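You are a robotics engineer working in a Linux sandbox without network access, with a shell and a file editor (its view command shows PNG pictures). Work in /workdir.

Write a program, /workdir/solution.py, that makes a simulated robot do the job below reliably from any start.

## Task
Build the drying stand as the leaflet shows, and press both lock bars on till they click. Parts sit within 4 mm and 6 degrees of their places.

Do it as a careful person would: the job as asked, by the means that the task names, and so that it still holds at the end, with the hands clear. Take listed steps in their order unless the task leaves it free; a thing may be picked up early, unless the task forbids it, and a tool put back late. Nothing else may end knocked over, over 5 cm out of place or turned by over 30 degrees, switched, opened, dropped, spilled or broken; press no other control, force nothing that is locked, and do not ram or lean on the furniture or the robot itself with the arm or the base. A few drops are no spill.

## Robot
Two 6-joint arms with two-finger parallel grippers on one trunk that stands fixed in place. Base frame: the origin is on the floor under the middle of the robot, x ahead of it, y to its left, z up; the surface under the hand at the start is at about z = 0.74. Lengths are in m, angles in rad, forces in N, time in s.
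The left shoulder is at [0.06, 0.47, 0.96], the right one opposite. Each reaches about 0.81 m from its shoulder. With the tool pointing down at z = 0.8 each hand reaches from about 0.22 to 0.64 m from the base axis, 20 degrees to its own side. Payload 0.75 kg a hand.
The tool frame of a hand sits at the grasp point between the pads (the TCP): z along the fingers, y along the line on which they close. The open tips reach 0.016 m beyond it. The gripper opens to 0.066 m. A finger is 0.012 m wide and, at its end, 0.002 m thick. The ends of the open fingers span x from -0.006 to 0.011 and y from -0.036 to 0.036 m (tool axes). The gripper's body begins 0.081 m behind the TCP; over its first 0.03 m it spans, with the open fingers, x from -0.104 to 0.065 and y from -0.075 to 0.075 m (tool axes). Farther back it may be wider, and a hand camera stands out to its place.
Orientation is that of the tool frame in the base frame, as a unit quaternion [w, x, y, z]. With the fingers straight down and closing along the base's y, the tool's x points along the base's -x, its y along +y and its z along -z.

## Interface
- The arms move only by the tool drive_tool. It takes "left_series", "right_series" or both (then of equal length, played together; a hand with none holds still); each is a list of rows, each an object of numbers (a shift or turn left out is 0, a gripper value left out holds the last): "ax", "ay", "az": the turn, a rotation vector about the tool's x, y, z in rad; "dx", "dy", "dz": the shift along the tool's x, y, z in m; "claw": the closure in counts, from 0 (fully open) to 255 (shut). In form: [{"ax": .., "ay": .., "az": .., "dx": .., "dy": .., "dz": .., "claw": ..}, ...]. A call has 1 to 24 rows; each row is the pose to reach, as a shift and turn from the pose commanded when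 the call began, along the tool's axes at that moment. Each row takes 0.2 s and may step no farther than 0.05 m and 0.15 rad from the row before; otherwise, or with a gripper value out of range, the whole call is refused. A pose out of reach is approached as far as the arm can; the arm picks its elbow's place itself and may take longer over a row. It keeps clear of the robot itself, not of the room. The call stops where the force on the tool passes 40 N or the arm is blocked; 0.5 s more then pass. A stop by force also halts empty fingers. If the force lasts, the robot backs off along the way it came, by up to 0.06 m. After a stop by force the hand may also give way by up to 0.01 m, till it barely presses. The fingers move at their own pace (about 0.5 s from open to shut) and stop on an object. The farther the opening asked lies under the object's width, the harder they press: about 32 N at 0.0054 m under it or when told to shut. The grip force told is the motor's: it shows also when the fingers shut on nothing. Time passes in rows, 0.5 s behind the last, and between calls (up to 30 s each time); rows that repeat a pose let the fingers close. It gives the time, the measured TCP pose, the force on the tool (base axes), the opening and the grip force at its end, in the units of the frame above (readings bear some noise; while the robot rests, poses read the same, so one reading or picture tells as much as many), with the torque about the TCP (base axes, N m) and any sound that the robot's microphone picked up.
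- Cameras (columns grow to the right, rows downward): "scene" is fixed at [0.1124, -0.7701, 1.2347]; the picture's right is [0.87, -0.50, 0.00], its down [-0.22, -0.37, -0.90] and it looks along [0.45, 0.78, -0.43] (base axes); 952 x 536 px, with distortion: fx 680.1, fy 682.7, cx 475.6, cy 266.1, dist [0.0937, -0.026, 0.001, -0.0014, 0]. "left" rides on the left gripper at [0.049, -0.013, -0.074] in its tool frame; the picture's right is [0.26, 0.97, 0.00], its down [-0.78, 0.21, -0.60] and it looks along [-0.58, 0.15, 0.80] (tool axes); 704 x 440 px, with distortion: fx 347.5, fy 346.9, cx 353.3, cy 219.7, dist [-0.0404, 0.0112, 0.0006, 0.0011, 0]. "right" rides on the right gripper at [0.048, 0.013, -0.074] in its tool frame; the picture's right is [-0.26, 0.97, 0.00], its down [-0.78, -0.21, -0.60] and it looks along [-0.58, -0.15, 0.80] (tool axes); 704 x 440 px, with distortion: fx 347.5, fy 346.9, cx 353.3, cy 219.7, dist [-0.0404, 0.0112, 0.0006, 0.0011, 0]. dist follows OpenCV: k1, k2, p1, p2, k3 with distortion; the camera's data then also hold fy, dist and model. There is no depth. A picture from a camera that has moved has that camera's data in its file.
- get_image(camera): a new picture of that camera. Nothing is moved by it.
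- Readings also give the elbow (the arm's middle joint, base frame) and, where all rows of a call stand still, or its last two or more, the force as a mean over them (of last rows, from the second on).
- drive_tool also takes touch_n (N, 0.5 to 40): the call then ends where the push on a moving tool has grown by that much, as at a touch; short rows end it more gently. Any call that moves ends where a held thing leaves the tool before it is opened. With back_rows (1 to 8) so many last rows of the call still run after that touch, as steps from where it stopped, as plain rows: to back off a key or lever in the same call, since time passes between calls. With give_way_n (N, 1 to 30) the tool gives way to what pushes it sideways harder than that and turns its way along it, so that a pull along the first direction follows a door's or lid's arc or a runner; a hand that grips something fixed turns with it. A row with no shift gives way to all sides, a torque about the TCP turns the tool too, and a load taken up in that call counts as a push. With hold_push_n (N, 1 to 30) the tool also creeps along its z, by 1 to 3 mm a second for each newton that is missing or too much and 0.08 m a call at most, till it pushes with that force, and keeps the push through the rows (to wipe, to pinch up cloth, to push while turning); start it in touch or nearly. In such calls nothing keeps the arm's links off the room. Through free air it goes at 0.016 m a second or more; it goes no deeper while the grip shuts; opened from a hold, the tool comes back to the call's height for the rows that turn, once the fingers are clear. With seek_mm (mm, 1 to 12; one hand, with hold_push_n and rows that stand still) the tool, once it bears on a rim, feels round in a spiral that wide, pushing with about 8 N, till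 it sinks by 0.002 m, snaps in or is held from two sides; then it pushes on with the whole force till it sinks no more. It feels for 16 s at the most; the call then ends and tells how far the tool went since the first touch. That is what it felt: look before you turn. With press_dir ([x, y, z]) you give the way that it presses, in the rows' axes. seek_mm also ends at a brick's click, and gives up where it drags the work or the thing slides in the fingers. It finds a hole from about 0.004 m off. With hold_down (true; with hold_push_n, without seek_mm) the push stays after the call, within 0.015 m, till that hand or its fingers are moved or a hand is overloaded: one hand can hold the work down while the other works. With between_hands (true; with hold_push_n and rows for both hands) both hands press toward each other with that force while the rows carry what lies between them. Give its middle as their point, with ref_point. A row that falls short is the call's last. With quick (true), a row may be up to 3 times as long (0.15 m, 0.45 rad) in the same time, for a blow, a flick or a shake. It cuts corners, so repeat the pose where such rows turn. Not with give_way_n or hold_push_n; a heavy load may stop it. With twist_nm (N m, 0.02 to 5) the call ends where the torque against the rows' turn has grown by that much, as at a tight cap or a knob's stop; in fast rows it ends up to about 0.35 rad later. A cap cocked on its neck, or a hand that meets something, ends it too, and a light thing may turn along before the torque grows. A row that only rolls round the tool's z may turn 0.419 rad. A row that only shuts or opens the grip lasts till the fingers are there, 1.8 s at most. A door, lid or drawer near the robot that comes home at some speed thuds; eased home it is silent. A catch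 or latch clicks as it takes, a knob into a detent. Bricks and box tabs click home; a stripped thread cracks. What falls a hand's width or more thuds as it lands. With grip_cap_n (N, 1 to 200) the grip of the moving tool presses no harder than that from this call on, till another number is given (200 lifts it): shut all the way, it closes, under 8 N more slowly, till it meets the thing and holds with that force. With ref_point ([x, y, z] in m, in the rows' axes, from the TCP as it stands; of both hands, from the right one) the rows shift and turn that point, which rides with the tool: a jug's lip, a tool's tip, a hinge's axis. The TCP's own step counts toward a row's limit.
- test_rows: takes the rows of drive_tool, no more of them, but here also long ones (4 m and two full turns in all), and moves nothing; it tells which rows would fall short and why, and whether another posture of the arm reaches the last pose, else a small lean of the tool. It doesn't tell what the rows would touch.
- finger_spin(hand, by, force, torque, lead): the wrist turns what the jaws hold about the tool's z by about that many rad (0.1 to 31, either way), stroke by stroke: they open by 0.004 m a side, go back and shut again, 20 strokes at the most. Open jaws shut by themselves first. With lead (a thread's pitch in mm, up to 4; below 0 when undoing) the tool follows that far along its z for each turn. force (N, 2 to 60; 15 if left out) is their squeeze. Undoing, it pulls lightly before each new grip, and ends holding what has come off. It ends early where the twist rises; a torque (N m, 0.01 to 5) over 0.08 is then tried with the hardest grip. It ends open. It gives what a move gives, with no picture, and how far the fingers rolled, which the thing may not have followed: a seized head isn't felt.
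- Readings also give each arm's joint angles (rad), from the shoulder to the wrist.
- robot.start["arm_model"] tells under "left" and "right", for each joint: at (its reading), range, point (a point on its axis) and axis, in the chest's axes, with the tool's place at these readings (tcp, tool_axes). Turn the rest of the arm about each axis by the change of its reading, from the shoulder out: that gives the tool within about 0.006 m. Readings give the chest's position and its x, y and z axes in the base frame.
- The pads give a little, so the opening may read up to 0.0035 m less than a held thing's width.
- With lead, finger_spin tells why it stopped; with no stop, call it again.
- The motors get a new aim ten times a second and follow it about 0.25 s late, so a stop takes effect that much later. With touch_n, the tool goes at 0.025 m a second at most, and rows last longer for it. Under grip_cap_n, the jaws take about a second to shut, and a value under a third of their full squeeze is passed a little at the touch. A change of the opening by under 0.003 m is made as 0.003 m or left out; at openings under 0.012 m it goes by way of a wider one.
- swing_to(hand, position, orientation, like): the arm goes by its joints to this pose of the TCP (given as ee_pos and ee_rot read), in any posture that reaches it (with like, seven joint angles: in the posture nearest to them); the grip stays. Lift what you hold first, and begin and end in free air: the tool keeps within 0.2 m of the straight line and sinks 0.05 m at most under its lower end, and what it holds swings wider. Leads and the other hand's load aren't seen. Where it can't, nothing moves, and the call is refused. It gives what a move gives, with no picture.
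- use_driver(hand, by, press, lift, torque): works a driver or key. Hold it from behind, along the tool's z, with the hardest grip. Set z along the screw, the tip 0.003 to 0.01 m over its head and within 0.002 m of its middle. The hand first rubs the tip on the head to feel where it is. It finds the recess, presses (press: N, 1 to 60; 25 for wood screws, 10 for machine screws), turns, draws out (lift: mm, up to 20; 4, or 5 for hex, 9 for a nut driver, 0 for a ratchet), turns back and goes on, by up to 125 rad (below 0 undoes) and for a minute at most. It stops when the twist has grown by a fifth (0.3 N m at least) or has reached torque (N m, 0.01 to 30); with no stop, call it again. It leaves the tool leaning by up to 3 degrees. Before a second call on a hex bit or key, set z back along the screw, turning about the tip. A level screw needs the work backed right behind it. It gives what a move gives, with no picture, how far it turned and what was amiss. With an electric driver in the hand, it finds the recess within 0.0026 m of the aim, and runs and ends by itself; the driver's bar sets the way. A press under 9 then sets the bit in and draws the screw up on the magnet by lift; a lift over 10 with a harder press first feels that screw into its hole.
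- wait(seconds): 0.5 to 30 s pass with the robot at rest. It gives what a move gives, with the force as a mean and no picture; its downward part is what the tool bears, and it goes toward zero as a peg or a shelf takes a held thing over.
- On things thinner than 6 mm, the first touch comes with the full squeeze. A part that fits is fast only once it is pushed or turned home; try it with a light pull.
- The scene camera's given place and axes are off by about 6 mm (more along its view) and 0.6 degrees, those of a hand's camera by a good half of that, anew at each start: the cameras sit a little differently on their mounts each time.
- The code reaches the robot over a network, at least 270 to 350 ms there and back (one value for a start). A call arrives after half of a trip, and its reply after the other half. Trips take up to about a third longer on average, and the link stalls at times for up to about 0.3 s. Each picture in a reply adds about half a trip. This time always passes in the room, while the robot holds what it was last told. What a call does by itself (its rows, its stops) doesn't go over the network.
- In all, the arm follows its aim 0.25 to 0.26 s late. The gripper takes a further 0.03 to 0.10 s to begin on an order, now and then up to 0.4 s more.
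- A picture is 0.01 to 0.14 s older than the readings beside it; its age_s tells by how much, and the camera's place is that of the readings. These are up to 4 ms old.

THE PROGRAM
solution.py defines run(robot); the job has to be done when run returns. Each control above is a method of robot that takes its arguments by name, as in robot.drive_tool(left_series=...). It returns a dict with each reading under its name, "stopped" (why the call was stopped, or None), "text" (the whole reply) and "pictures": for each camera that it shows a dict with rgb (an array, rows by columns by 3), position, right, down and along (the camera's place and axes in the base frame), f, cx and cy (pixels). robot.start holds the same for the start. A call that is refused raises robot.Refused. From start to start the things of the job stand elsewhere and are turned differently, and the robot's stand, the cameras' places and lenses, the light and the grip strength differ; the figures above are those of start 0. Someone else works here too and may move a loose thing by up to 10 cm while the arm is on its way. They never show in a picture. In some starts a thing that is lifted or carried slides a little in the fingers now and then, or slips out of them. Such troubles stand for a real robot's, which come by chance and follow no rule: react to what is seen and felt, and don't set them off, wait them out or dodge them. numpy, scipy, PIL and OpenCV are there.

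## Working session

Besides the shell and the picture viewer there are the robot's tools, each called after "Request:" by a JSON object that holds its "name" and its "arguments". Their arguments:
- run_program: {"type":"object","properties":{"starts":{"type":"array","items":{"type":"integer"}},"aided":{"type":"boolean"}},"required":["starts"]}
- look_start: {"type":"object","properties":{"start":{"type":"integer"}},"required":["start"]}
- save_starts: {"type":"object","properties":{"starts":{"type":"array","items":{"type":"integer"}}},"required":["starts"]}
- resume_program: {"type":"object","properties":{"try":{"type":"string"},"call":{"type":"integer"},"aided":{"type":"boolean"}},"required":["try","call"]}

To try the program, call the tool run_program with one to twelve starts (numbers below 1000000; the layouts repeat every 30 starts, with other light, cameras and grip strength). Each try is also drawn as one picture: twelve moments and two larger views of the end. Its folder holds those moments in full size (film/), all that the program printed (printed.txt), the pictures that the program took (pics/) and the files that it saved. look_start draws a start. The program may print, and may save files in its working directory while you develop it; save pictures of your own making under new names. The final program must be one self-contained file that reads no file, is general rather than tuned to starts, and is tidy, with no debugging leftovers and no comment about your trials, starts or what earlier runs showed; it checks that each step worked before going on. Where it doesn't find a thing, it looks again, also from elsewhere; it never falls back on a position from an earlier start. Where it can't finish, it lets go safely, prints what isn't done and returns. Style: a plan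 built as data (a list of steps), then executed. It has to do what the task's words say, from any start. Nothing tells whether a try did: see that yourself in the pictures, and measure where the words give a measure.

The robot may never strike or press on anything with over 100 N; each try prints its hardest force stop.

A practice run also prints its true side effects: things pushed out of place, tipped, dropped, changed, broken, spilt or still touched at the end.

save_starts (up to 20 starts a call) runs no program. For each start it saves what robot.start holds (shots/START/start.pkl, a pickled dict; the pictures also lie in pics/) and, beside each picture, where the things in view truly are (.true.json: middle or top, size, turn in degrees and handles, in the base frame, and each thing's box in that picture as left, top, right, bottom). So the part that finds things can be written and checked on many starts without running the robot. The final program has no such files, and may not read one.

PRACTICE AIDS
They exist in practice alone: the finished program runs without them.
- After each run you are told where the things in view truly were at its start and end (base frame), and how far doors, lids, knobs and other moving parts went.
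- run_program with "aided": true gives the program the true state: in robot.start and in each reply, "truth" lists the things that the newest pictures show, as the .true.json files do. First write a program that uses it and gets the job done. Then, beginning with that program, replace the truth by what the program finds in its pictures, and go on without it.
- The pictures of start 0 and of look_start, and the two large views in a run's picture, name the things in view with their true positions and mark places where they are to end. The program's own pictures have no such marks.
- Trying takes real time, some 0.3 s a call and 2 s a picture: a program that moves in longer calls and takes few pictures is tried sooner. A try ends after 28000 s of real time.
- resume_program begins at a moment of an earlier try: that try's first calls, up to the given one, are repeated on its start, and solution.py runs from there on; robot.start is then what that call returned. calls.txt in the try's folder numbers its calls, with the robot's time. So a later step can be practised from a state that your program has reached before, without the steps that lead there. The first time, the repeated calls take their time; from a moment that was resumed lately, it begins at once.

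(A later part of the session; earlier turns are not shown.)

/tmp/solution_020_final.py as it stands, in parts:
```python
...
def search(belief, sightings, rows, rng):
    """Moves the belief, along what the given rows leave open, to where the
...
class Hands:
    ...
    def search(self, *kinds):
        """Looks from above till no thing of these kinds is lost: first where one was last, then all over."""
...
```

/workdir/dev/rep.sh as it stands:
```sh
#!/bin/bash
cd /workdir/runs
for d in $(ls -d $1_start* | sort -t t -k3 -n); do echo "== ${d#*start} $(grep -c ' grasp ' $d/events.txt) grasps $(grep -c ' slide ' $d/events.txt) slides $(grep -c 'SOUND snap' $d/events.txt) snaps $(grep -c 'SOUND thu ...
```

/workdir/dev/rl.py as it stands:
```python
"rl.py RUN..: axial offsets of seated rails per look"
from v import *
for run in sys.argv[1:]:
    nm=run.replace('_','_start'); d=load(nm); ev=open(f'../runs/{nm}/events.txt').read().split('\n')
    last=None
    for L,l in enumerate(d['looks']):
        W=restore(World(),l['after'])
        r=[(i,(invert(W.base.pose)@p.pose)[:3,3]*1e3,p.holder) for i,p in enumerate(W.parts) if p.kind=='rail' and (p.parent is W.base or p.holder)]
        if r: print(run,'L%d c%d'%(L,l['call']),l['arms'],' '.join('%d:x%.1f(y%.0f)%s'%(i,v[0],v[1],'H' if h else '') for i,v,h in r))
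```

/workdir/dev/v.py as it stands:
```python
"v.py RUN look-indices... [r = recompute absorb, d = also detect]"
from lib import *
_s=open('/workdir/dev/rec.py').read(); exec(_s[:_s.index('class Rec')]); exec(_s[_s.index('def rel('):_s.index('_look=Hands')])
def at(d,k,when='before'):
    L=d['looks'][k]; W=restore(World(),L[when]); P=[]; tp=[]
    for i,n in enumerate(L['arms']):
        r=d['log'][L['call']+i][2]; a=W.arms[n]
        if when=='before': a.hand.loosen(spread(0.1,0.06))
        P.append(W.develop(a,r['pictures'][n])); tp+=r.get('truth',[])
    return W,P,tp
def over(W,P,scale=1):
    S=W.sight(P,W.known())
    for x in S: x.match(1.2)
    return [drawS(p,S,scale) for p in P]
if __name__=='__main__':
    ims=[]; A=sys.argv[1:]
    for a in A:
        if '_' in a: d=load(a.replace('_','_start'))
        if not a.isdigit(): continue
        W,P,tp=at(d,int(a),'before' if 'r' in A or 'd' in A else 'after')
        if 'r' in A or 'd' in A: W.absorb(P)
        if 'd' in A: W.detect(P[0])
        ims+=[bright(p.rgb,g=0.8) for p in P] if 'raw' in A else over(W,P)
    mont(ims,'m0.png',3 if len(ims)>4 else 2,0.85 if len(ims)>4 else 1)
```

Request:
{"name": "run_program", "arguments": {"starts": [150,151,152,153,154,155,156,157,158,159,160,161]}}

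```text
start 150: the program ran to its end; ended at 797 s after 357 calls; force stops 0; side effects: none; picture: runs/021_start150/film.png
truly, at the start (base frame, m): bamboo stand base middle [0.583, -0.09, 0.758], turned -90.0 degrees; drip tray middle [0.418, -0.09, 0.76], turned -88.0 degrees; stand upright middle [0.425, -0.298, 0.752], turned 2.0 degrees; stand upright middle [0.621, -0.298, 0.752], turned 2.0 degrees; bamboo rail middle [0.503, 0.169, 0.756], turned 0.0 degrees; bamboo rail middle [0.503, 0.135, 0.756], turned 0.0 degrees; bamboo rail middle [0.503, 0.101, 0.756], turned 0.0 degrees; bamboo rail middle [0.503, 0.067, 0.756], turned 0.0 degrees; lock bar middle [0.418, 0.026, 0.753], turned -90.0 degrees; lock bar middle [0.418, -0.206, 0.753], turned -90.0 degrees; stand parts board middle [0.523, -0.09, 0.748], turned -90.0 degrees; yellow t-shirt middle [0.571, 0.349, 0.772], its own corners (two of the hem, then the upper outer ends) [[0.492, 0.345, 0.741], [0.564, 0.353, 0.741], [0.62, 0.251, 0.741], [0.516, 0.426, 0.741]], the middle of its top edge [0.655, 0.327, 0.745], 20% lying open
truly, at the end (base frame, m): bamboo stand base middle [0.541, -0.088, 0.758], turned -111.0 degrees; drip tray middle [0.541, -0.088, 0.779], turned -110.0 degrees; stand upright middle [0.576, 0.006, 0.834], turned 70.0 degrees; stand upright middle [0.506, -0.182, 0.834], turned 70.0 degrees; bamboo rail middle [0.496, -0.071, 0.9], turned -111.0 degrees; bamboo rail middle [0.527, -0.083, 0.9], turned -110.0 degrees; bamboo rail middle [0.557, -0.094, 0.9], turned -110.0 degrees; bamboo rail middle [0.587, -0.105, 0.9], turned 70.0 degrees; lock bar middle [0.576, 0.006, 0.916], turned -110.0 degrees; lock bar middle [0.506, -0.182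, 0.916], turned -110.0 degrees; yellow t-shirt middle [0.571, 0.349, 0.772], its own corners (two of the hem, then the upper outer ends) [[0.492, 0.345, 0.741], [0.564, 0.353, 0.741], [0.62, 0.251, 0.741], [0.516, 0.426, 0.741]], the middle of its top edge [0.655, 0.327, 0.745], 20% lying open

start 151: the program ran to its end; ended at 1002 s after 441 calls; force stops 0; side effects: none; picture: runs/021_start151/film.png
truly, at the start (base frame, m): bamboo stand base middle [0.593, -0.044, 0.758], turned -83.0 degrees; drip tray middle [0.318, -0.04, 0.76], turned -88.0 degrees; stand upright middle [0.325, -0.248, 0.752], turned 3.0 degrees; stand upright middle [0.521, -0.248, 0.752], turned 3.0 degrees; bamboo rail middle [0.403, 0.219, 0.756], turned 0.0 degrees; bamboo rail middle [0.403, 0.185, 0.756], turned 0.0 degrees; bamboo rail middle [0.403, 0.151, 0.756], turned 0.0 degrees; bamboo rail middle [0.403, 0.117, 0.756], turned 0.0 degrees; lock bar middle [0.318, 0.076, 0.753], turned -90.0 degrees; lock bar middle [0.318, -0.156, 0.753], turned -90.0 degrees; yellow t-shirt middle [0.471, 0.399, 0.772], its own corners (two of the hem, then the upper outer ends) [[0.392, 0.395, 0.741], [0.464, 0.403, 0.741], [0.52, 0.301, 0.741], [0.416, 0.476, 0.741]], the middle of its top edge [0.555, 0.377, 0.745], 20% lying open; stand parts board middle [0.423, -0.04, 0.748], turned -90.0 degrees
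truly, at the end (base frame, m): bamboo stand base middle [0.505, -0.038, 0.758], turned -80.0 degrees; drip tray middle [0.505, -0.038, 0.779], turned -80.0 degrees; stand upright middle [0.523, -0.136, 0.834], turned 100.0 degrees; stand upright middle [0.487, 0.06, 0.834], turned -80.0 degrees; bamboo rail middle [0.521, -0.037, 0.9], turned 101.0 degrees; bamboo rail middle [0.458, -0.046, 0.9], turned -79.0 degrees; bamboo rail middle [0.49, -0.043, 0.9], turned -79.0 degrees; bamboo rail middle [0.552, -0.03, 0.9], turned -79.0 degrees; lock bar middle [0.487, 0.06, 0.916], turned -79.0 degrees; lock bar middle [0.523, -0.136, 0.916], turned 100.0 degrees; yellow t-shirt middle [0.471, 0.399, 0.772], its own corners (two of the hem, then the upper outer ends) [[0.392, 0.395, 0.741], [0.464, 0.403, 0.741], [0.52, 0.301, 0.741], [0.416, 0.476, 0.741]], the middle of its top edge [0.555, 0.377, 0.745], 20% lying open
truly, parts that move: blue mailer right front ear turns from 90 (shut) to 0 (open) degrees: -0 at the start, -0 to -0 on the way, -0 at the end; blue mailer right outer wall turns from 90 (shut) to 0 (open) degrees: 0 at the start, 0 to 0 on the way, 0 at the end; blue mailer front wall turns from 90 (shut) to 0 (open) degrees: 0 at the start, 0 to 0 on the way, 0 at the end; blue mailer right back ear turns from 90 (shut) to 0 (open) degrees: 0 at the start, 0 to 0 on the way, 0 at the end

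start 152: the program ran to its end; ended at 816 s after 386 calls; force stops 0; side effects: none; picture: runs/021_start152/film.png
truly, at the start (base frame, m): bamboo stand base middle [0.483, -0.04, 0.758], turned -90.0 degrees; drip tray middle [0.318, -0.04, 0.76], turned -88.0 degrees; stand upright middle [0.325, -0.248, 0.752], turned 2.0 degrees; stand upright middle [0.521, -0.248, 0.752], turned 2.0 degrees; bamboo rail middle [0.403, 0.219, 0.756], turned 0.0 degrees; bamboo rail middle [0.403, 0.185, 0.756], turned 0.0 degrees; bamboo rail middle [0.403, 0.151, 0.756], turned 0.0 degrees; bamboo rail middle [0.403, 0.117, 0.756], turned 0.0 degrees; lock bar middle [0.318, 0.076, 0.753], turned -90.0 degrees; lock bar middle [0.318, -0.156, 0.753], turned -90.0 degrees; stand parts board middle [0.423, -0.04, 0.748], turned -90.0 degrees; yellow t-shirt middle [0.471, 0.399, 0.772], its own corners (two of the hem, then the upper outer ends) [[0.392, 0.395, 0.741], [0.464, 0.403, 0.741], [0.52, 0.301, 0.741], [0.416, 0.476, 0.741]], the middle of its top edge [0.555, 0.377, 0.745], 20% lying open
truly, at the end (base frame, m): bamboo stand base middle [0.483, -0.04, 0.758], turned -90.0 degrees; drip tray middle [0.483, -0.041, 0.779], turned -90.0 degrees; stand upright middle [0.483, -0.14, 0.834], turned 90.0 degrees; stand upright middle [0.483, 0.06, 0.834], turned -90.0 degrees; bamboo rail middle [0.531, -0.043, 0.9], turned 90.0 degrees; bamboo rail middle [0.435, -0.04, 0.9], turned -90.0 degrees; bamboo rail middle [0.467, -0.042, 0.9], turned -90.0 degrees; bamboo rail middle [0.499, -0.041, 0.9], turned -90.0 degrees; lock bar middle [0.483, 0.06, 0.916], turned -90.0 degrees; lock bar middle [0.483, -0.14, 0.916], turned 90.0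 degrees; yellow t-shirt middle [0.471, 0.399, 0.772], its own corners (two of the hem, then the upper outer ends) [[0.392, 0.395, 0.741], [0.464, 0.403, 0.741], [0.52, 0.301, 0.741], [0.416, 0.476, 0.741]], the middle of its top edge [0.555, 0.377, 0.745], 20% lying open
truly, parts that move: blue mailer right inner wall turns from 90 (shut) to 0 (open) degrees: 0 at the start, 0 to 0 on the way, 0 at the end

start 153: the program ran to its end; ended at 617 s after 320 calls; force stops 0; side effects: none; picture: runs/021_start153/film.png
truly, at the start (base frame, m): bamboo stand base middle [0.483, -0.04, 0.758], turned -90.0 degrees; drip tray middle [0.345, -0.044, 0.76], turned -88.0 degrees; stand upright middle [0.325, -0.248, 0.752], turned 2.0 degrees; stand upright middle [0.521, -0.248, 0.752], turned 2.0 degrees; bamboo rail middle [0.403, 0.219, 0.756], turned 0.0 degrees; bamboo rail middle [0.403, 0.185, 0.756], turned 0.0 degrees; bamboo rail middle [0.403, 0.151, 0.756], turned 0.0 degrees; bamboo rail middle [0.403, 0.117, 0.756], turned 0.0 degrees; lock bar middle [0.318, 0.076, 0.753], turned -90.0 degrees; lock bar middle [0.318, -0.156, 0.753], turned -90.0 degrees; stand parts board middle [0.423, -0.04, 0.748], turned -90.0 degrees; yellow t-shirt middle [0.471, 0.399, 0.772], its own corners (two of the hem, then the upper outer ends) [[0.392, 0.395, 0.741], [0.464, 0.403, 0.741], [0.52, 0.301, 0.741], [0.416, 0.476, 0.741]], the middle of its top edge [0.555, 0.377, 0.745], 20% lying open
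truly, at the end (base frame, m): bamboo stand base middle [0.483, -0.04, 0.758], turned -90.0 degrees; drip tray middle [0.483, -0.039, 0.779], turned -90.0 degrees; stand upright middle [0.483, -0.139, 0.835], turned 90.0 degrees; stand upright middle [0.483, 0.06, 0.834], turned -90.0 degrees; bamboo rail middle [0.531, -0.039, 0.9], turned 90.0 degrees; bamboo rail middle [0.499, -0.04, 0.9], turned 90.0 degrees; bamboo rail middle [0.435, -0.038, 0.9], turned 90.0 degrees; bamboo rail middle [0.467, -0.039, 0.9], turned -90.0 degrees; lock bar middle [0.483, 0.06, 0.916], turned -90.0 degrees; lock bar middle [0.483, -0.139, 0.916], turned -90.0 degrees; yellow t-shirt middle [0.471, 0.399, 0.772], its own corners (two of the hem, then the upper outer ends) [[0.392, 0.395, 0.741], [0.464, 0.403, 0.741], [0.52, 0.301, 0.741], [0.416, 0.476, 0.741]], the middle of its top edge [0.555, 0.377, 0.745], 20% lying open

start 154: the program ran to its end; ended at 635 s after 316 calls; force stops 0; side effects: none; picture: runs/021_start154/film.png
truly, at the start (base frame, m): bamboo stand base middle [0.533, 0.06, 0.758], turned -90.0 degrees; drip tray middle [0.368, 0.06, 0.76], turned -88.0 degrees; stand upright middle [0.375, -0.148, 0.752], turned 2.0 degrees; stand upright middle [0.571, -0.148, 0.752], turned 2.0 degrees; bamboo rail middle [0.453, 0.319, 0.756], turned 0.0 degrees; bamboo rail middle [0.453, 0.285, 0.756], turned 0.0 degrees; bamboo rail middle [0.453, 0.251, 0.756], turned 0.0 degrees; bamboo rail middle [0.453, 0.217, 0.756], turned 0.0 degrees; lock bar middle [0.368, 0.176, 0.753], turned -90.0 degrees; lock bar middle [0.368, -0.056, 0.753], turned -90.0 degrees; stand parts board middle [0.473, 0.06, 0.748], turned -90.0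 degrees; yellow t-shirt middle [0.521, 0.499, 0.772], its own corners (two of the hem, then the upper outer ends) [[0.442, 0.495, 0.741], [0.514, 0.503, 0.741], [0.57, 0.401, 0.741], [0.466, 0.576, 0.741]], the middle of its top edge [0.605, 0.477, 0.745], 20% lying open
truly, at the end (base frame, m): bamboo stand base middle [0.533, 0.06, 0.758], turned -90.0 degrees; drip tray middle [0.533, 0.06, 0.779], turned -90.0 degrees; stand upright middle [0.533, -0.04, 0.834], turned 90.0 degrees; stand upright middle [0.533, 0.161, 0.835], turned -90.0 degrees; bamboo rail middle [0.549, 0.061, 0.9], turned 90.0 degrees; bamboo rail middle [0.517, 0.062, 0.9], turned 90.0 degrees; bamboo rail middle [0.485, 0.061, 0.9], turned 90.0 degrees; bamboo rail middle [0.581, 0.062, 0.9], turned -90.0 degrees; lock bar middle [0.533, 0.162, 0.916], turned -90.0 degrees; lock bar middle [0.533, -0.04, 0.916], turned -91.0 degrees; yellow t-shirt middle [0.521, 0.499, 0.772], its own corners (two of the hem, then the upper outer ends) [[0.442, 0.495, 0.741], [0.514, 0.503, 0.741], [0.57, 0.401, 0.741], [0.466, 0.576, 0.741]], the middle of its top edge [0.605, 0.477, 0.745], 20% lying open
truly, parts that move: blue mailer right outer wall turns from 90 (shut) to 0 (open) degrees: 0 at the start, 0 to 0 on the way, 0 at the end; blue mailer front wall turns from 90 (shut) to 0 (open) degrees: 0 at the start, 0 to 0 on the way, 0 at the end; blue mailer right back ear turns from 90 (shut) to 0 (open) degrees: 0 at the start, 0 to 0 on the way, 0 at the end

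start 155: the program ran to its end; ended at 710 s after 343 calls; force stops 0; side effects: none; picture: runs/021_start155/film.png
truly, at the start (base frame, m): bamboo stand base middle [0.591, -0.075, 0.758], turned -10.0 degrees; drip tray middle [0.368, -0.09, 0.76], turned -88.0 degrees; stand upright middle [0.375, -0.298, 0.752], turned 2.0 degrees; stand upright middle [0.571, -0.298, 0.752], turned 2.0 degrees; bamboo rail middle [0.453, 0.169, 0.756], turned 0.0 degrees; bamboo rail middle [0.453, 0.135, 0.756], turned 0.0 degrees; bamboo rail middle [0.453, 0.101, 0.756], turned 0.0 degrees; bamboo rail middle [0.453, 0.067, 0.756], turned 0.0 degrees; lock bar middle [0.368, 0.026, 0.753], turned -90.0 degrees; lock bar middle [0.368, -0.206, 0.753], turned -90.0 degrees; yellow t-shirt middle [0.521, 0.349, 0.772], its own corners (two of the hem, then the upper outer ends) [[0.442, 0.345, 0.741], [0.514, 0.353, 0.741], [0.57, 0.251, 0.741], [0.466, 0.426, 0.741]], the middle of its top edge [0.605, 0.327, 0.745], 20% lying open; stand parts board middle [0.473, -0.09, 0.748], turned -90.0 degrees
truly, at the end (base frame, m): bamboo stand base middle [0.455, -0.084, 0.758], turned -2.0 degrees; drip tray middle [0.454, -0.085, 0.779], turned 178.0 degrees; stand upright middle [0.554, -0.088, 0.834], turned -2.0 degrees; stand upright middle [0.355, -0.08, 0.834], turned -2.0 degrees; bamboo rail middle [0.456, -0.036, 0.9], turned -2.0 degrees; bamboo rail middle [0.455, -0.068, 0.9], turned -2.0 degrees; bamboo rail middle [0.454, -0.1, 0.9], turned -2.0 degrees; bamboo rail middle [0.453, -0.132, 0.9], turned -2.0 degrees; lock bar middle [0.355, -0.08, 0.916], turned -2.0 degrees; lock bar middle [0.554, -0.088, 0.916], turned -2.0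 degrees; yellow t-shirt middle [0.521, 0.349, 0.772], its own corners (two of the hem, then the upper outer ends) [[0.442, 0.345, 0.741], [0.514, 0.353, 0.741], [0.57, 0.251, 0.741], [0.466, 0.426, 0.741]], the middle of its top edge [0.605, 0.327, 0.745], 20% lying open; stand parts board middle [0.473, -0.09, 0.748], turned -90.0 degrees
truly, parts that move: blue mailer right inner wall turns from 90 (shut) to 0 (open) degrees: 0 at the start, 0 to 0 on the way, 0 at the end; blue mailer right front ear turns from 90 (shut) to 0 (open) degrees: -0 at the start, -0 to -0 on the way, -0 at the end; blue mailer right wall top turns from 90 (shut) to 0 (open) degrees: 0 at the start, 0 to 0 on the way, 0 at the end; blue mailer right outer wall turns from 90 (shut) to 0 (open) degrees: 0 at the start, 0 to 0 on the way, 0 at the end

start 156: the program ran to its end; ended at 766 s after 361 calls; force stops 0; side effects: none; picture: runs/021_start156/film.png
truly, at the start (base frame, m): bamboo stand base middle [0.545, -0.039, 0.758], turned 177.0 degrees; drip tray middle [0.318, -0.04, 0.76], turned -88.0 degrees; stand upright middle [0.326, -0.248, 0.752], turned 4.0 degrees; stand upright middle [0.522, -0.248, 0.752], turned 4.0 degrees; bamboo rail middle [0.468, 0.261, 0.748], turned -178.0 degrees; bamboo rail middle [0.403, 0.185, 0.756], turned 0.0 degrees; bamboo rail middle [0.403, 0.151, 0.756], turned 0.0 degrees; bamboo rail middle [0.403, 0.117, 0.756], turned 0.0 degrees; lock bar middle [0.538, -0.149, 0.753], turned -96.0 degrees; lock bar middle [0.318, -0.156, 0.753], turned -90.0 degrees; stand parts board middle [0.423, -0.04, 0.748], turned -90.0 degrees; yellow t-shirt middle [0.471, 0.4, 0.772], its own corners (two of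 the hem, then the upper outer ends) [[0.392, 0.395, 0.741], [0.464, 0.404, 0.741], [0.52, 0.301, 0.741], [0.416, 0.476, 0.741]], the middle of its top edge [0.555, 0.377, 0.745], 20% lying open
truly, at the end (base frame, m): bamboo stand base middle [0.348, -0.03, 0.758], turned 176.0 degrees; drip tray middle [0.348, -0.03, 0.779], turned 176.0 degrees; stand upright middle [0.447, -0.038, 0.834], turned -4.0 degrees; stand upright middle [0.248, -0.023, 0.835], turned -4.0 degrees; bamboo rail middle [0.348, -0.047, 0.9], turned -4.0 degrees; bamboo rail middle [0.344, -0.078, 0.9], turned 176.0 degrees; bamboo rail middle [0.351, -0.014, 0.9], turned 176.0 degrees; bamboo rail middle [0.352, 0.017, 0.9], turned -4.0 degrees; lock bar middle [0.447, -0.038, 0.916], turned 177.0 degrees; lock bar middle [0.249, -0.023, 0.916], turned 176.0 degrees; yellow t-shirt middle [0.471, 0.4, 0.772], its own corners (two of the hem, then the upper outer ends) [[0.392, 0.395, 0.741], [0.464, 0.404, 0.741], [0.52, 0.301, 0.741], [0.416, 0.476, 0.741]], the middle of its top edge [0.555, 0.377, 0.745], 20% lying open
truly, parts that move: blue mailer right back ear turns from 90 (shut) to 0 (open) degrees: 0 at the start, 0 to 0 on the way, 0 at the end; blue mailer front wall turns from 90 (shut) to 0 (open) degrees: 0 at the start, 0 to 0 on the way, 0 at the end

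start 157: the program ran to its end; ended at 670 s after 321 calls; force stops 0; side effects: none; picture: runs/021_start157/film.png
truly, at the start (base frame, m): bamboo stand base middle [0.483, -0.14, 0.758], turned -90.0 degrees; drip tray middle [0.318, -0.14, 0.76], turned -88.0 degrees; stand upright middle [0.325, -0.348, 0.752], turned 2.0 degrees; stand upright middle [0.521, -0.348, 0.752], turned 2.0 degrees; bamboo rail middle [0.403, 0.119, 0.756], turned 0.0 degrees; bamboo rail middle [0.403, 0.085, 0.756], turned 0.0 degrees; bamboo rail middle [0.403, 0.051, 0.756], turned 0.0 degrees; bamboo rail middle [0.403, 0.017, 0.756], turned 0.0 degrees; lock bar middle [0.318, -0.024, 0.753], turned -90.0 degrees; lock bar middle [0.318, -0.256, 0.753], turned -90.0 degrees; stand parts board middle [0.423, -0.14, 0.748], turned -90.0 degrees; yellow t-shirt middle [0.471, 0.299, 0.772], its own corners (two of the hem, then the upper outer ends) [[0.392, 0.295, 0.741], [0.464, 0.303, 0.741], [0.52, 0.201, 0.741], [0.416, 0.376, 0.741]], the middle of its top edge [0.555, 0.277, 0.745], 20% lying open; drying stand leaflet middle [0.753, -0.179, 0.873], turned -91.0 degrees
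truly, at the end (base frame, m): bamboo stand base middle [0.483, -0.14, 0.758], turned -90.0 degrees; drip tray middle [0.483, -0.14, 0.779], turned 90.0 degrees; stand upright middle [0.483, -0.04, 0.834], turned 90.0 degrees; stand upright middle [0.483, -0.24, 0.834], turned 90.0 degrees; bamboo rail middle [0.435, -0.141, 0.9], turned -90.0 degrees; bamboo rail middle [0.467, -0.14, 0.9], turned 90.0 degrees; bamboo rail middle [0.499, -0.14, 0.9], turned 90.0 degrees; bamboo rail middle [0.531, -0.138, 0.9], turned 90.0 degrees; lock bar middle [0.483, -0.04, 0.916], turned -90.0 degrees; lock bar middle [0.483, -0.24, 0.916], turned -90.0 degrees; yellow t-shirt middle [0.471, 0.299, 0.772], its own corners (two of the hem, then the upper outer ends) [[0.392, 0.295, 0.741], [0.464, 0.303, 0.741], [0.52, 0.201, 0.741], [0.416, 0.376, 0.741]], the middle of its top edge [0.555, 0.277, 0.745], 20% lying open; stand parts board middle [0.423, -0.14, 0.748], turned -90.0 degrees; folded yellow t-shirt middle [0.498, 0.56, 0.771], turned -89.0 degrees; folded yellow t-shirt middle [0.508, 0.564, 0.75], turned -91.0 degrees
truly, parts that move: blue mailer right front ear turns from 90 (shut) to 0 (open) degrees: -0 at the start, -0 to -0 on the way, -0 at the end; blue mailer right inner wall turns from 90 (shut) to 0 (open) degrees: 0 at the start, 0 to 0 on the way, 0 at the end; blue mailer right wall top turns from 90 (shut) to 0 (open) degrees: 0 at the start, 0 to 0 on the way, 0 at the end; blue mailer right outer wall turns from 90 (shut) to 0 (open) degrees: 0 at the start, 0 to 0 on the way, 0 at the end

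start 158: the program ran to its end; ended at 633 s after 320 calls; force stops 0; side effects: none; picture: runs/021_start158/film.png
truly, at the start (base frame, m): bamboo stand base middle [0.483, 0.01, 0.758], turned -90.0 degrees; drip tray middle [0.318, 0.01, 0.76], turned -88.0 degrees; stand upright middle [0.325, -0.198, 0.752], turned 2.0 degrees; stand upright middle [0.521, -0.198, 0.752], turned 2.0 degrees; bamboo rail middle [0.403, 0.269, 0.756], turned 0.0 degrees; bamboo rail middle [0.403, 0.235, 0.756], turned 0.0 degrees; bamboo rail middle [0.403, 0.201, 0.756], turned 0.0 degrees; bamboo rail middle [0.403, 0.167, 0.756], turned 0.0 degrees; lock bar middle [0.318, 0.126, 0.753], turned -90.0 degrees; lock bar middle [0.318, -0.106, 0.753], turned -90.0 degrees; stand parts board middle [0.423, 0.01, 0.748], turned -90.0 degrees; yellow t-shirt middle [0.471, 0.449, 0.772], its own corners (two of the hem, then the upper outer ends) [[0.392, 0.445, 0.741], [0.464, 0.453, 0.741], [0.52, 0.351, 0.741], [0.416, 0.526, 0.741]], the middle of its top edge [0.555, 0.427, 0.745], 20% lying open
truly, at the end (base frame, m): bamboo stand base middle [0.483, 0.01, 0.758], turned -90.0 degrees; drip tray middle [0.482, 0.011, 0.779], turned -90.0 degrees; stand upright middle [0.483, -0.09, 0.835], turned 90.0 degrees; stand upright middle [0.483, 0.11, 0.834], turned -90.0 degrees; bamboo rail middle [0.531, 0.011, 0.9], turned 90.0 degrees; bamboo rail middle [0.499, 0.009, 0.9], turned 90.0 degrees; bamboo rail middle [0.467, 0.009, 0.9], turned 90.0 degrees; bamboo rail middle [0.435, 0.01, 0.9], turned -90.0 degrees; lock bar middle [0.483, 0.11, 0.916], turned -90.0 degrees; lock bar middle [0.483, -0.09, 0.916], turned -90.0 degrees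; yellow t-shirt middle [0.471, 0.449, 0.772], its own corners (two of the hem, then the upper outer ends) [[0.392, 0.445, 0.741], [0.464, 0.453, 0.741], [0.52, 0.351, 0.741], [0.416, 0.526, 0.741]], the middle of its top edge [0.555, 0.427, 0.745], 20% lying open

start 159: the program ran to its end; ended at 673 s after 328 calls; force stops 0; side effects: none; picture: runs/021_start159/film.png
truly, at the start (base frame, m): bamboo stand base middle [0.483, -0.04, 0.758], turned -90.0 degrees; drip tray middle [0.318, -0.04, 0.76], turned -88.0 degrees; stand upright middle [0.325, -0.248, 0.752], turned 2.0 degrees; stand upright middle [0.521, -0.248, 0.752], turned 2.0 degrees; bamboo rail middle [0.403, 0.219, 0.756], turned 0.0 degrees; bamboo rail middle [0.403, 0.185, 0.756], turned 0.0 degrees; bamboo rail middle [0.403, 0.151, 0.756], turned 0.0 degrees; bamboo rail middle [0.403, 0.117, 0.756], turned 0.0 degrees; lock bar middle [0.318, 0.076, 0.753], turned -90.0 degrees; lock bar middle [0.318, -0.156, 0.753], turned -90.0 degrees; yellow t-shirt middle [0.471, 0.399, 0.772], its own corners (two of the hem, then the upper outer ends) [[0.392, 0.395, 0.741], [0.464, 0.403, 0.741], [0.52, 0.301, 0.741], [0.416, 0.476, 0.741]], the middle of its top edge [0.555, 0.377, 0.745], 20% lying open; stand parts board middle [0.423, -0.04, 0.748], turned -90.0 degrees
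truly, at the end (base frame, m): bamboo stand base middle [0.483, -0.04, 0.758], turned -90.0 degrees; drip tray middle [0.483, -0.04, 0.779], turned -90.0 degrees; stand upright middle [0.483, -0.14, 0.834], turned 90.0 degrees; stand upright middle [0.483, 0.06, 0.834], turned -90.0 degrees; bamboo rail middle [0.531, -0.04, 0.9], turned 90.0 degrees; bamboo rail middle [0.499, -0.041, 0.9], turned -90.0 degrees; bamboo rail middle [0.435, -0.04, 0.9], turned -90.0 degrees; bamboo rail middle [0.467, -0.041, 0.9], turned -90.0 degrees; lock bar middle [0.483, 0.06, 0.916], turned -90.0 degrees; lock bar middle [0.483, -0.14, 0.916], turned -91.0 degrees; yellow t-shirt middle [0.471, 0.399, 0.772], its own corners (two of the hem, then the upper outer ends) [[0.392, 0.395, 0.741], [0.464, 0.403, 0.741], [0.52, 0.301, 0.741], [0.416, 0.476, 0.741]], the middle of its top edge [0.555, 0.377, 0.745], 20% lying open

start 160: the program ran to its end; ended at 857 s after 377 calls; force stops 0; side effects: none; picture: runs/021_start160/film.png
truly, at the start (base frame, m): bamboo stand base middle [0.583, -0.09, 0.758], turned -90.0 degrees; drip tray middle [0.418, -0.09, 0.76], turned -88.0 degrees; stand upright middle [0.425, -0.298, 0.752], turned 2.0 degrees; stand upright middle [0.621, -0.298, 0.752], turned 2.0 degrees; bamboo rail middle [0.477, 0.194, 0.751], turned -176.0 degrees; bamboo rail middle [0.503, 0.135, 0.756], turned 0.0 degrees; bamboo rail middle [0.503, 0.101, 0.756], turned 0.0 degrees; bamboo rail middle [0.503, 0.067, 0.756], turned 0.0 degrees; lock bar middle [0.418, 0.026, 0.753], turned -90.0 degrees; lock bar middle [0.418, -0.206, 0.753], turned -90.0 degrees; yellow t-shirt middle [0.571, 0.349, 0.772], its own corners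 (two of the hem, then the upper outer ends) [[0.492, 0.345, 0.741], [0.564, 0.353, 0.741], [0.62, 0.251, 0.741], [0.516, 0.426, 0.741]], the middle of its top edge [0.655, 0.327, 0.745], 20% lying open; stand parts board middle [0.523, -0.09, 0.748], turned -90.0 degrees
truly, at the end (base frame, m): bamboo stand base middle [0.54, -0.083, 0.758], turned -110.0 degrees; drip tray middle [0.539, -0.083, 0.779], turned -110.0 degrees; stand upright middle [0.574, 0.011, 0.834], turned 70.0 degrees; stand upright middle [0.505, -0.176, 0.834], turned 70.0 degrees; bamboo rail middle [0.494, -0.067, 0.9], turned 70.0 degrees; bamboo rail middle [0.524, -0.077, 0.9], turned -110.0 degrees; bamboo rail middle [0.554, -0.088, 0.9], turned -110.0 degrees; bamboo rail middle [0.585, -0.099, 0.9], turned 70.0 degrees; lock bar middle [0.574, 0.011, 0.916], turned -111.0 degrees; lock bar middle [0.505, -0.176, 0.916], turned -110.0 degrees; yellow t-shirt middle [0.571, 0.349, 0.772], its own corners (two of the hem, then the upper outer ends) [[0.492, 0.345, 0.741], [0.564, 0.353, 0.741], [0.62, 0.251, 0.741], [0.516, 0.426, 0.741]], the middle of its top edge [0.655, 0.327, 0.745], 20% lying open
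truly, parts that move: blue mailer right front ear turns from 90 (shut) to 0 (open) degrees: -0 at the start, -0 to -0 on the way, -0 at the end; blue mailer front wall turns from 90 (shut) to 0 (open) degrees: 0 at the start, 0 to 0 on the way, 0 at the end; blue mailer right outer wall turns from 90 (shut) to 0 (open) degrees: 0 at the start, 0 to 0 on the way, 0 at the end; blue mailer right back ear turns from 90 (shut) to 0 (open) degrees: 0 at the start, 0 to 0 on the way, 0 at the end

start 161: the program ran to its end; ended at 678 s after 333 calls; force stops 0; side effects: none; picture: runs/021_start161/film.png
truly, at the start (base frame, m): bamboo stand base middle [0.533, 0.06, 0.758], turned -90.0 degrees; drip tray middle [0.362, 0.079, 0.76], turned 8.0 degrees; stand upright middle [0.375, -0.148, 0.752], turned 2.0 degrees; stand upright middle [0.571, -0.148, 0.752], turned 2.0 degrees; bamboo rail middle [0.453, 0.319, 0.756], turned 0.0 degrees; bamboo rail middle [0.453, 0.285, 0.756], turned 0.0 degrees; bamboo rail middle [0.453, 0.251, 0.756], turned 0.0 degrees; bamboo rail middle [0.453, 0.217, 0.756], turned 0.0 degrees; lock bar middle [0.368, 0.176, 0.753], turned -90.0 degrees; lock bar middle [0.368, -0.056, 0.753], turned -90.0 degrees; stand parts board middle [0.473, 0.06, 0.748], turned -90.0 degrees; yellow t-shirt middle [0.521, 0.499, 0.772], its own corners (two of the hem, then the upper outer ends) [[0.442, 0.495, 0.741], [0.514, 0.503, 0.741], [0.57, 0.401, 0.741], [0.466, 0.576, 0.741]], the middle of its top edge [0.605, 0.477, 0.745], 20% lying open
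truly, at the end (base frame, m): bamboo stand base middle [0.533, 0.06, 0.758], turned -90.0 degrees; drip tray middle [0.532, 0.06, 0.779], turned -90.0 degrees; stand upright middle [0.533, -0.04, 0.834], turned 90.0 degrees; stand upright middle [0.533, 0.16, 0.834], turned -90.0 degrees; bamboo rail middle [0.581, 0.059, 0.9], turned 90.0 degrees; bamboo rail middle [0.549, 0.06, 0.9], turned 90.0 degrees; bamboo rail middle [0.485, 0.06, 0.9], turned 90.0 degrees; bamboo rail middle [0.517, 0.06, 0.9], turned -90.0 degrees; lock bar middle [0.533, 0.16, 0.916], turned -90.0 degrees; lock bar middle [0.533, -0.04, 0.916], turned -90.0 degrees; yellow t-shirt middle [0.521, 0.499, 0.772], its own corners (two of the hem, then the upper outer ends) [[0.442, 0.495, 0.741], [0.514, 0.503, 0.741], [0.57, 0.401, 0.741], [0.466, 0.576, 0.741]], the middle of its top edge [0.605, 0.477, 0.745], 20% lying open
truly, parts that move: blue mailer right outer wall turns from 90 (shut) to 0 (open) degrees: 0 at the start, 0 to 0 on the way, 0 at the end; blue mailer right back ear turns from 90 (shut) to 0 (open) degrees: 0 at the start, 0 to 0 on the way, 0 at the end
```

```bash
cd /workdir/dev; ./rep.sh 021; python rl.py 021; for r in 020 021; do cat ../runs/${r}_*/events.txt | grep 'glide err' | python -c "
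import sys,re,numpy as np
e=np.array([[float(x) for x in re.search(r'err \[(.*?)\]',l).group(1).split()] for l in sys.stdin]); n=np.linalg.norm(e,axis=1); print(len(n),np.median(n),(n>2).mean(),(n>4).mean())"; done; cp -r src /tmp/src_021
```

```text
== 150 12 grasps 0 slides 2 snaps 0 thuds The stand is built c357 L74 t796
== 151 15 grasps 2 slides 2 snaps 0 thuds The stand is built c441 L95 t1001
      1 stand upright 2 in its slot: the upright is not where it was
== 152 13 grasps 2 slides 2 snaps 0 thuds The stand is built c386 L80 t816
      1 set lock bar 2 on its pegs: the bar is not where it was
== 153 10 grasps 0 slides 2 snaps 0 thuds The stand is built c320 L69 t617
== 154 10 grasps 0 slides 2 snaps 0 thuds The stand is built c316 L68 t634
== 155 11 grasps 0 slides 2 snaps 0 thuds The stand is built c343 L71 t710
== 156 12 grasps 0 slides 2 snaps 0 thuds The stand is built c361 L81 t766
      1 set lock bar 1 on its pegs: the bar is not between the fingers
== 157 9 grasps 0 slides 2 snaps 0 thuds The stand is built c321 L66 t670
== 158 10 grasps 0 slides 2 snaps 0 thuds The stand is built c320 L68 t633
== 159 10 grasps 0 slides 2 snaps 0 thuds The stand is built c328 L68 t673
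== 160 13 grasps 0 slides 2 snaps 0 thuds The stand is built c377 L79 t857
== 161 10 grasps 0 slides 2 snaps 0 thuds The stand is built c333 L69 t678
1505 1.3638181696985856 0.20863787375415282 0.009302325581395349
1413 1.268857754044952 0.15852795470629866 0.004953998584571833Traceback (most recent call last):
  File "/workdir/dev/rl.py", line 4, in <module>
    nm=run.replace('_','_start'); d=load(nm); ev=open(f'../runs/{nm}/events.txt').read().split('\n')
                                    ~~~~^^^^
  File "/workdir/dev/lib.py", line 49, in load
    d=pickle.load(open(f'/workdir/runs/{run}/log.pkl','rb'))
                  ~~~~^^^^^^^^^^^^^^^^^^^^^^^^^^^^^^^^^^^^^
FileNotFoundError: [Errno 2] No such file or directory: '/workdir/runs/021/log.pkl'
```

```bash
cd /workdir/dev; cat rl.py; python rl.py 021_152 021_151; for d in ../runs/021_*; do tail -1 $d/events.txt | grep -o 'rai\[[-0-9.]*' | tr '\n' ' '; echo $d; done
```

```text
"rl.py RUN..: axial offsets of seated rails per look"
from v import *
for run in sys.argv[1:]:
    nm=run.replace('_','_start'); d=load(nm); ev=open(f'../runs/{nm}/events.txt').read().split('\n')
    last=None
    for L,l in enumerate(d['looks']):
        W=restore(World(),l['after'])
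        r=[(i,(invert(W.base.pose)@p.pose)[:3,3]*1e3,p.holder) for i,p in enumerate(W.parts) if p.kind=='rail' and (p.parent is W.base or p.holder)]
        if r: print(run,'L%d c%d'%(L,l['call']),l['arms'],' '.join('%d:x%.1f(y%.0f)%s'%(i,v[0],v[1],'H' if h else '') for i,v,h in r))
021_152 L33 c154 ['left', 'right'] 9:x0.5(y-45)H
021_152 L34 c157 ['left', 'right'] 9:x1.5(y-48)H
021_152 L35 c164 ['left', 'right'] 9:x-0.8(y-47)H
021_152 L36 c170 ['left', 'right'] 9:x-2.3(y-48)
021_152 L37 c174 ['right'] 9:x-0.9(y-48)
021_152 L38 c176 ['right'] 9:x-0.9(y-48)
021_152 L39 c187 ['right'] 9:x-3.0(y-48)
021_152 L40 c189 ['right'] 9:x-0.8(y-48)
021_152 L41 c191 ['right'] 9:x-0.6(y-48)
021_152 L42 c202 ['left'] 9:x-1.7(y-48)
021_152 L43 c205 ['left'] 9:x-1.6(y-48)
021_152 L44 c207 ['left'] 9:x-1.7(y-48)
021_152 L45 c218 ['left', 'right'] 8:x3.6(y-18)H 9:x-1.7(y-47)
021_152 L46 c221 ['left', 'right'] 8:x0.8(y-18)H 9:x-1.7(y-47)
021_152 L47 c227 ['left', 'right'] 8:x-1.8(y-16)H 9:x-1.8(y-47)
021_152 L48 c233 ['left', 'right'] 8:x0.0(y-16) 9:x-1.7(y-47)
021_152 L49 c241 ['left'] 8:x0.0(y-16) 9:x-1.7(y-47)
021_152 L50 c243 ['left'] 8:x0.0(y-16) 9:x-1.7(y-47)
021_152 L51 c254 ['left', 'right'] 7:x-0.2(y18)H 8:x0.2(y-16) 9:x-1.7(y-47)
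021_152 L52 c257 ['left', 'right'] 7:x-0.4(y16)H 8:x0.1(y-16) 9:x-1.6(y-47)
021_152 L53 c263 ['left', 'right'] 7:x-1.4(y16)H 8:x0.2(y-16) 9:x-1.6(y-47)
021_152 L54 c269 ['left', 'right'] 7:x-1.5(y17) 8:x0.2(y-16) 9:x-1.5(y-47)
021_152 L55 c273 ['left'] 7:x-0.3(y17) 8:x-0.0(y-16) 9:x-1.8(y-48)
021_152 L56 c276 ['left'] 7:x-0.6(y16) 8:x0.0(y-16) 9:x-2.0(y-48)
021_152 L57 c280 ['left'] 7:x-0.6(y16) 8:x0.0(y-16) 9:x-2.0(y-48)
021_152 L58 c282 ['left'] 7:x-0.6(y16) 8:x0.0(y-16) 9:x-2.0(y-48)
021_152 L59 c292 ['left', 'right'] 6:x1.5(y46)H 7:x-0.5(y16) 8:x0.1(y-16) 9:x-2.0(y-48)
021_152 L60 c295 ['left', 'right'] 6:x1.0(y49)H 7:x-0.5(y16) 8:x0.2(y-16) 9:x-1.9(y-48)
021_152 L61 c299 ['left', 'right'] 6:x0.1(y48)H 7:x-0.3(y16) 8:x0.2(y-16) 9:x-1.8(y-48)
021_152 L62 c305 ['left', 'right'] 6:x0.6(y49) 7:x-0.3(y16) 8:x0.3(y-16) 9:x-1.7(y-48)
021_152 L63 c311 ['left'] 6:x0.6(y49) 7:x-0.3(y16) 8:x0.3(y-16) 9:x-1.7(y-48)
021_152 L64 c313 ['left'] 6:x0.6(y49) 7:x-0.3(y16) 8:x0.3(y-16) 9:x-1.7(y-48)
021_152 L65 c322 ['left', 'right'] 6:x0.6(y49) 7:x-0.3(y16) 8:x0.3(y-16) 9:x-1.7(y-48)
021_152 L66 c325 ['left', 'right'] 6:x0.6(y48) 7:x-0.3(y16) 8:x0.3(y-16) 9:x-1.7(y-47)
021_152 L67 c332 ['left', 'right'] 6:x0.7(y49) 7:x-0.4(y16) 8:x0.3(y-16) 9:x-1.7(y-47)
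021_152 L68 c339 ['left', 'right'] 6:x0.6(y49) 7:x-0.4(y16) 8:x0.3(y-16) 9:x-1.7(y-47)
021_152 L69 c342 ['right'] 6:x0.7(y48) 7:x-0.4(y16) 8:x0.3(y-16) 9:x-1.6(y-47)
021_152 L70 c344 ['right'] 6:x0.7(y48) 7:x-0.4(y16) 8:x0.3(y-16) 9:x-1.7(y-47)
021_152 L71 c348 ['left'] 6:x0.7(y48) 7:x-0.4(y16) 8:x0.3(y-16) 9:x-1.7(y-48)
021_152 L72 c350 ['right'] 6:x0.7(y48) 7:x-0.4(y16) 8:x0.3(y-16) 9:x-1.7(y-48)
021_152 L73 c352 ['right'] 6:x0.7(y48) 7:x-0.4(y16) 8:x0.3(y-16) 9:x-1.7(y-48)
021_152 L74 c361 ['right', 'left'] 6:x0.7(y48) 7:x-0.4(y16) 8:x0.2(y-16) 9:x-1.7(y-48)
021_152 L75 c364 ['right', 'left'] 6:x0.7(y48) 7:x-0.4(y16) 8:x0.2(y-16) 9:x-1.7(y-48)
021_152 L76 c368 ['right', 'left'] 6:x0.7(y48) 7:x-0.4(y16) 8:x0.2(y-16) 9:x-1.7(y-48)
021_152 L77 c376 ['right', 'left'] 6:x0.7(y48) 7:x-0.5(y16) 8:x0.1(y-16) 9:x-1.8(y-48)
021_152 L78 c382 ['left'] 6:x-0.3(y48) 7:x-1.5(y16) 8:x-0.7(y-16) 9:x-2.5(y-48)
021_152 L79 c385 ['right'] 6:x-0.3(y48) 7:x-1.5(y16) 8:x-0.6(y-16) 9:x-2.5(y-48)
021_151 L53 c226 ['left', 'right'] 7:x-0.1(y49)H
021_151 L54 c229 ['left', 'right'] 7:x0.2(y49)H
021_151 L55 c236 ['left', 'right'] 7:x-1.8(y47)H
021_151 L56 c242 ['left', 'right'] 7:x1.2(y48)
021_151 L57 c246 ['left'] 7:x1.2(y47)
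021_151 L58 c248 ['left'] 7:x1.2(y48)
021_151 L59 c257 ['left', 'right'] 6:x1.2(y17)H 7:x1.5(y48)
021_151 L60 c260 ['left', 'right'] 6:x-0.3(y16)H 7:x1.6(y48)
021_151 L61 c264 ['left', 'right'] 6:x0.4(y17)H 7:x1.7(y48)
021_151 L62 c270 ['left', 'right'] 6:x0.9(y18) 7:x1.7(y48)
021_151 L63 c277 ['left'] 6:x1.0(y18) 7:x1.7(y48)
021_151 L64 c279 ['left'] 6:x1.0(y18) 7:x1.7(y48)
021_151 L65 c290 ['left', 'right'] 6:x0.9(y17) 7:x1.6(y48) 8:x1.9(y-13)H
021_151 L66 c293 ['left', 'right'] 6:x0.8(y17) 7:x1.6(y47) 8:x-0.9(y-16)H
021_151 L67 c300 ['left', 'right'] 6:x0.8(y17) 7:x1.5(y47) 8:x0.0(y-16)H
021_151 L68 c306 ['left', 'right'] 6:x0.8(y17) 7:x1.4(y47) 8:x1.8(y-16)
021_151 L69 c314 ['left'] 6:x0.8(y17) 7:x1.5(y47) 8:x1.8(y-16)
021_151 L70 c316 ['left'] 6:x0.8(y17) 7:x1.5(y47) 8:x1.8(y-16)
021_151 L71 c327 ['left', 'right'] 6:x0.8(y17) 7:x1.3(y47) 8:x1.5(y-16) 9:x1.8(y-46)H
021_151 L72 c330 ['left', 'right'] 6:x0.7(y17) 7:x1.2(y47) 8:x1.5(y-16) 9:x0.4(y-49)H
021_151 L73 c337 ['left', 'right'] 6:x0.7(y17) 7:x1.1(y48) 8:x1.5(y-16) 9:x2.2(y-48)H
021_151 L74 c343 ['left', 'right'] 6:x0.7(y17) 7:x0.9(y48) 8:x1.4(y-16) 9:x4.4(y-47)
021_151 L75 c348 ['right'] 6:x0.7(y17) 7:x1.0(y48) 8:x1.1(y-16) 9:x4.4(y-47)
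021_151 L76 c350 ['right'] 6:x0.7(y17) 7:x1.0(y48) 8:x1.0(y-16) 9:x4.2(y-47)
021_151 L77 c361 ['right'] 6:x0.7(y17) 7:x0.1(y48) 8:x0.8(y-16) 9:x-5.4(y-48)
021_151 L78 c363 ['right'] 6:x0.6(y17) 7:x0.0(y48) 8:x0.7(y-16) 9:x-6.5(y-48)
021_151 L79 c365 ['right'] 6:x0.6(y17) 7:x0.1(y48) 8:x0.7(y-16) 9:x-6.3(y-48)
021_151 L80 c374 ['right'] 6:x0.9(y17) 7:x-0.1(y48) 8:x0.1(y-15) 9:x-0.7(y-48)
021_151 L81 c377 ['left'] 6:x1.2(y17) 7:x0.3(y48) 8:x0.4(y-15) 9:x-0.2(y-48)
021_151 L82 c379 ['left'] 6:x1.2(y17) 7:x0.3(y48) 8:x0.4(y-15) 9:x-0.2(y-48)
021_151 L83 c388 ['left', 'right'] 6:x1.2(y17) 7:x0.3(y48) 8:x0.4(y-15) 9:x-0.2(y-48)
021_151 L84 c391 ['left', 'right'] 6:x1.1(y17) 7:x0.3(y48) 8:x1.0(y-15) 9:x-0.2(y-48)
021_151 L85 c395 ['left', 'right'] 6:x1.1(y17) 7:x0.3(y48) 8:x0.9(y-15) 9:x-0.2(y-48)
021_151 L86 c402 ['left', 'right'] 6:x1.1(y17) 7:x0.2(y48) 8:x1.0(y-15) 9:x-0.2(y-48)
021_151 L87 c405 ['right'] 6:x1.1(y17) 7:x0.2(y48) 8:x1.0(y-15) 9:x-0.2(y-48)
021_151 L88 c407 ['right'] 6:x1.1(y17) 7:x0.2(y48) 8:x1.0(y-15) 9:x-0.2(y-48)
021_151 L89 c417 ['right', 'left'] 6:x1.3(y16) 7:x0.1(y48) 8:x1.2(y-16) 9:x-0.2(y-48)
021_151 L90 c420 ['right', 'left'] 6:x1.3(y16) 7:x0.1(y48) 8:x1.3(y-16) 9:x-0.6(y-48)
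021_151 L91 c424 ['right', 'left'] 6:x1.3(y16) 7:x0.1(y48) 8:x1.3(y-16) 9:x-0.7(y-48)
021_151 L92 c432 ['right', 'left'] 6:x1.4(y16) 7:x0.2(y48) 8:x1.4(y-16) 9:x-0.7(y-48)
021_151 L93 c436 ['left'] 6:x2.1(y16) 7:x0.7(y48) 8:x2.1(y-16) 9:x-0.2(y-48)
021_151 L94 c440 ['right'] 6:x1.9(y16) 7:x0.7(y48) 8:x1.9(y-15) 9:x-0.4(y-48)
rai[-0.1 rai[-0.3 rai[-0.1 rai[-0.1 ../runs/021_start150
rai[1.9 rai[0.7 rai[1.9 rai[-0.4 ../runs/021_start151
rai[-0.3 rai[-1.5 rai[-0.6 rai[-2.5 ../runs/021_start152
rai[-0.7 rai[1.1 rai[0.0 rai[0.7 ../runs/021_start153
rai[1.6 rai[1.0 rai[1.3 rai[1.3 ../runs/021_start154
rai[-0.0 rai[0.1 rai[-0.1 rai[0.2 ../runs/021_start155
rai[1.7 rai[-1.0 rai[0.4 rai[0.2 ../runs/021_start156
rai[-1.6 rai[-0.2 rai[-0.6 rai[1.7 ../runs/021_start157
rai[0.1 rai[-1.5 rai[0.6 rai[-1.1 ../runs/021_start158
rai[-1.1 rai[0.0 rai[0.1 rai[-1.0 ../runs/021_start159
rai[-0.2 rai[0.0 rai[-0.6 rai[-0.9 ../runs/021_start160
rai[0.3 rai[-0.4 rai[0.4 rai[-1.2 ../runs/021_start161
```

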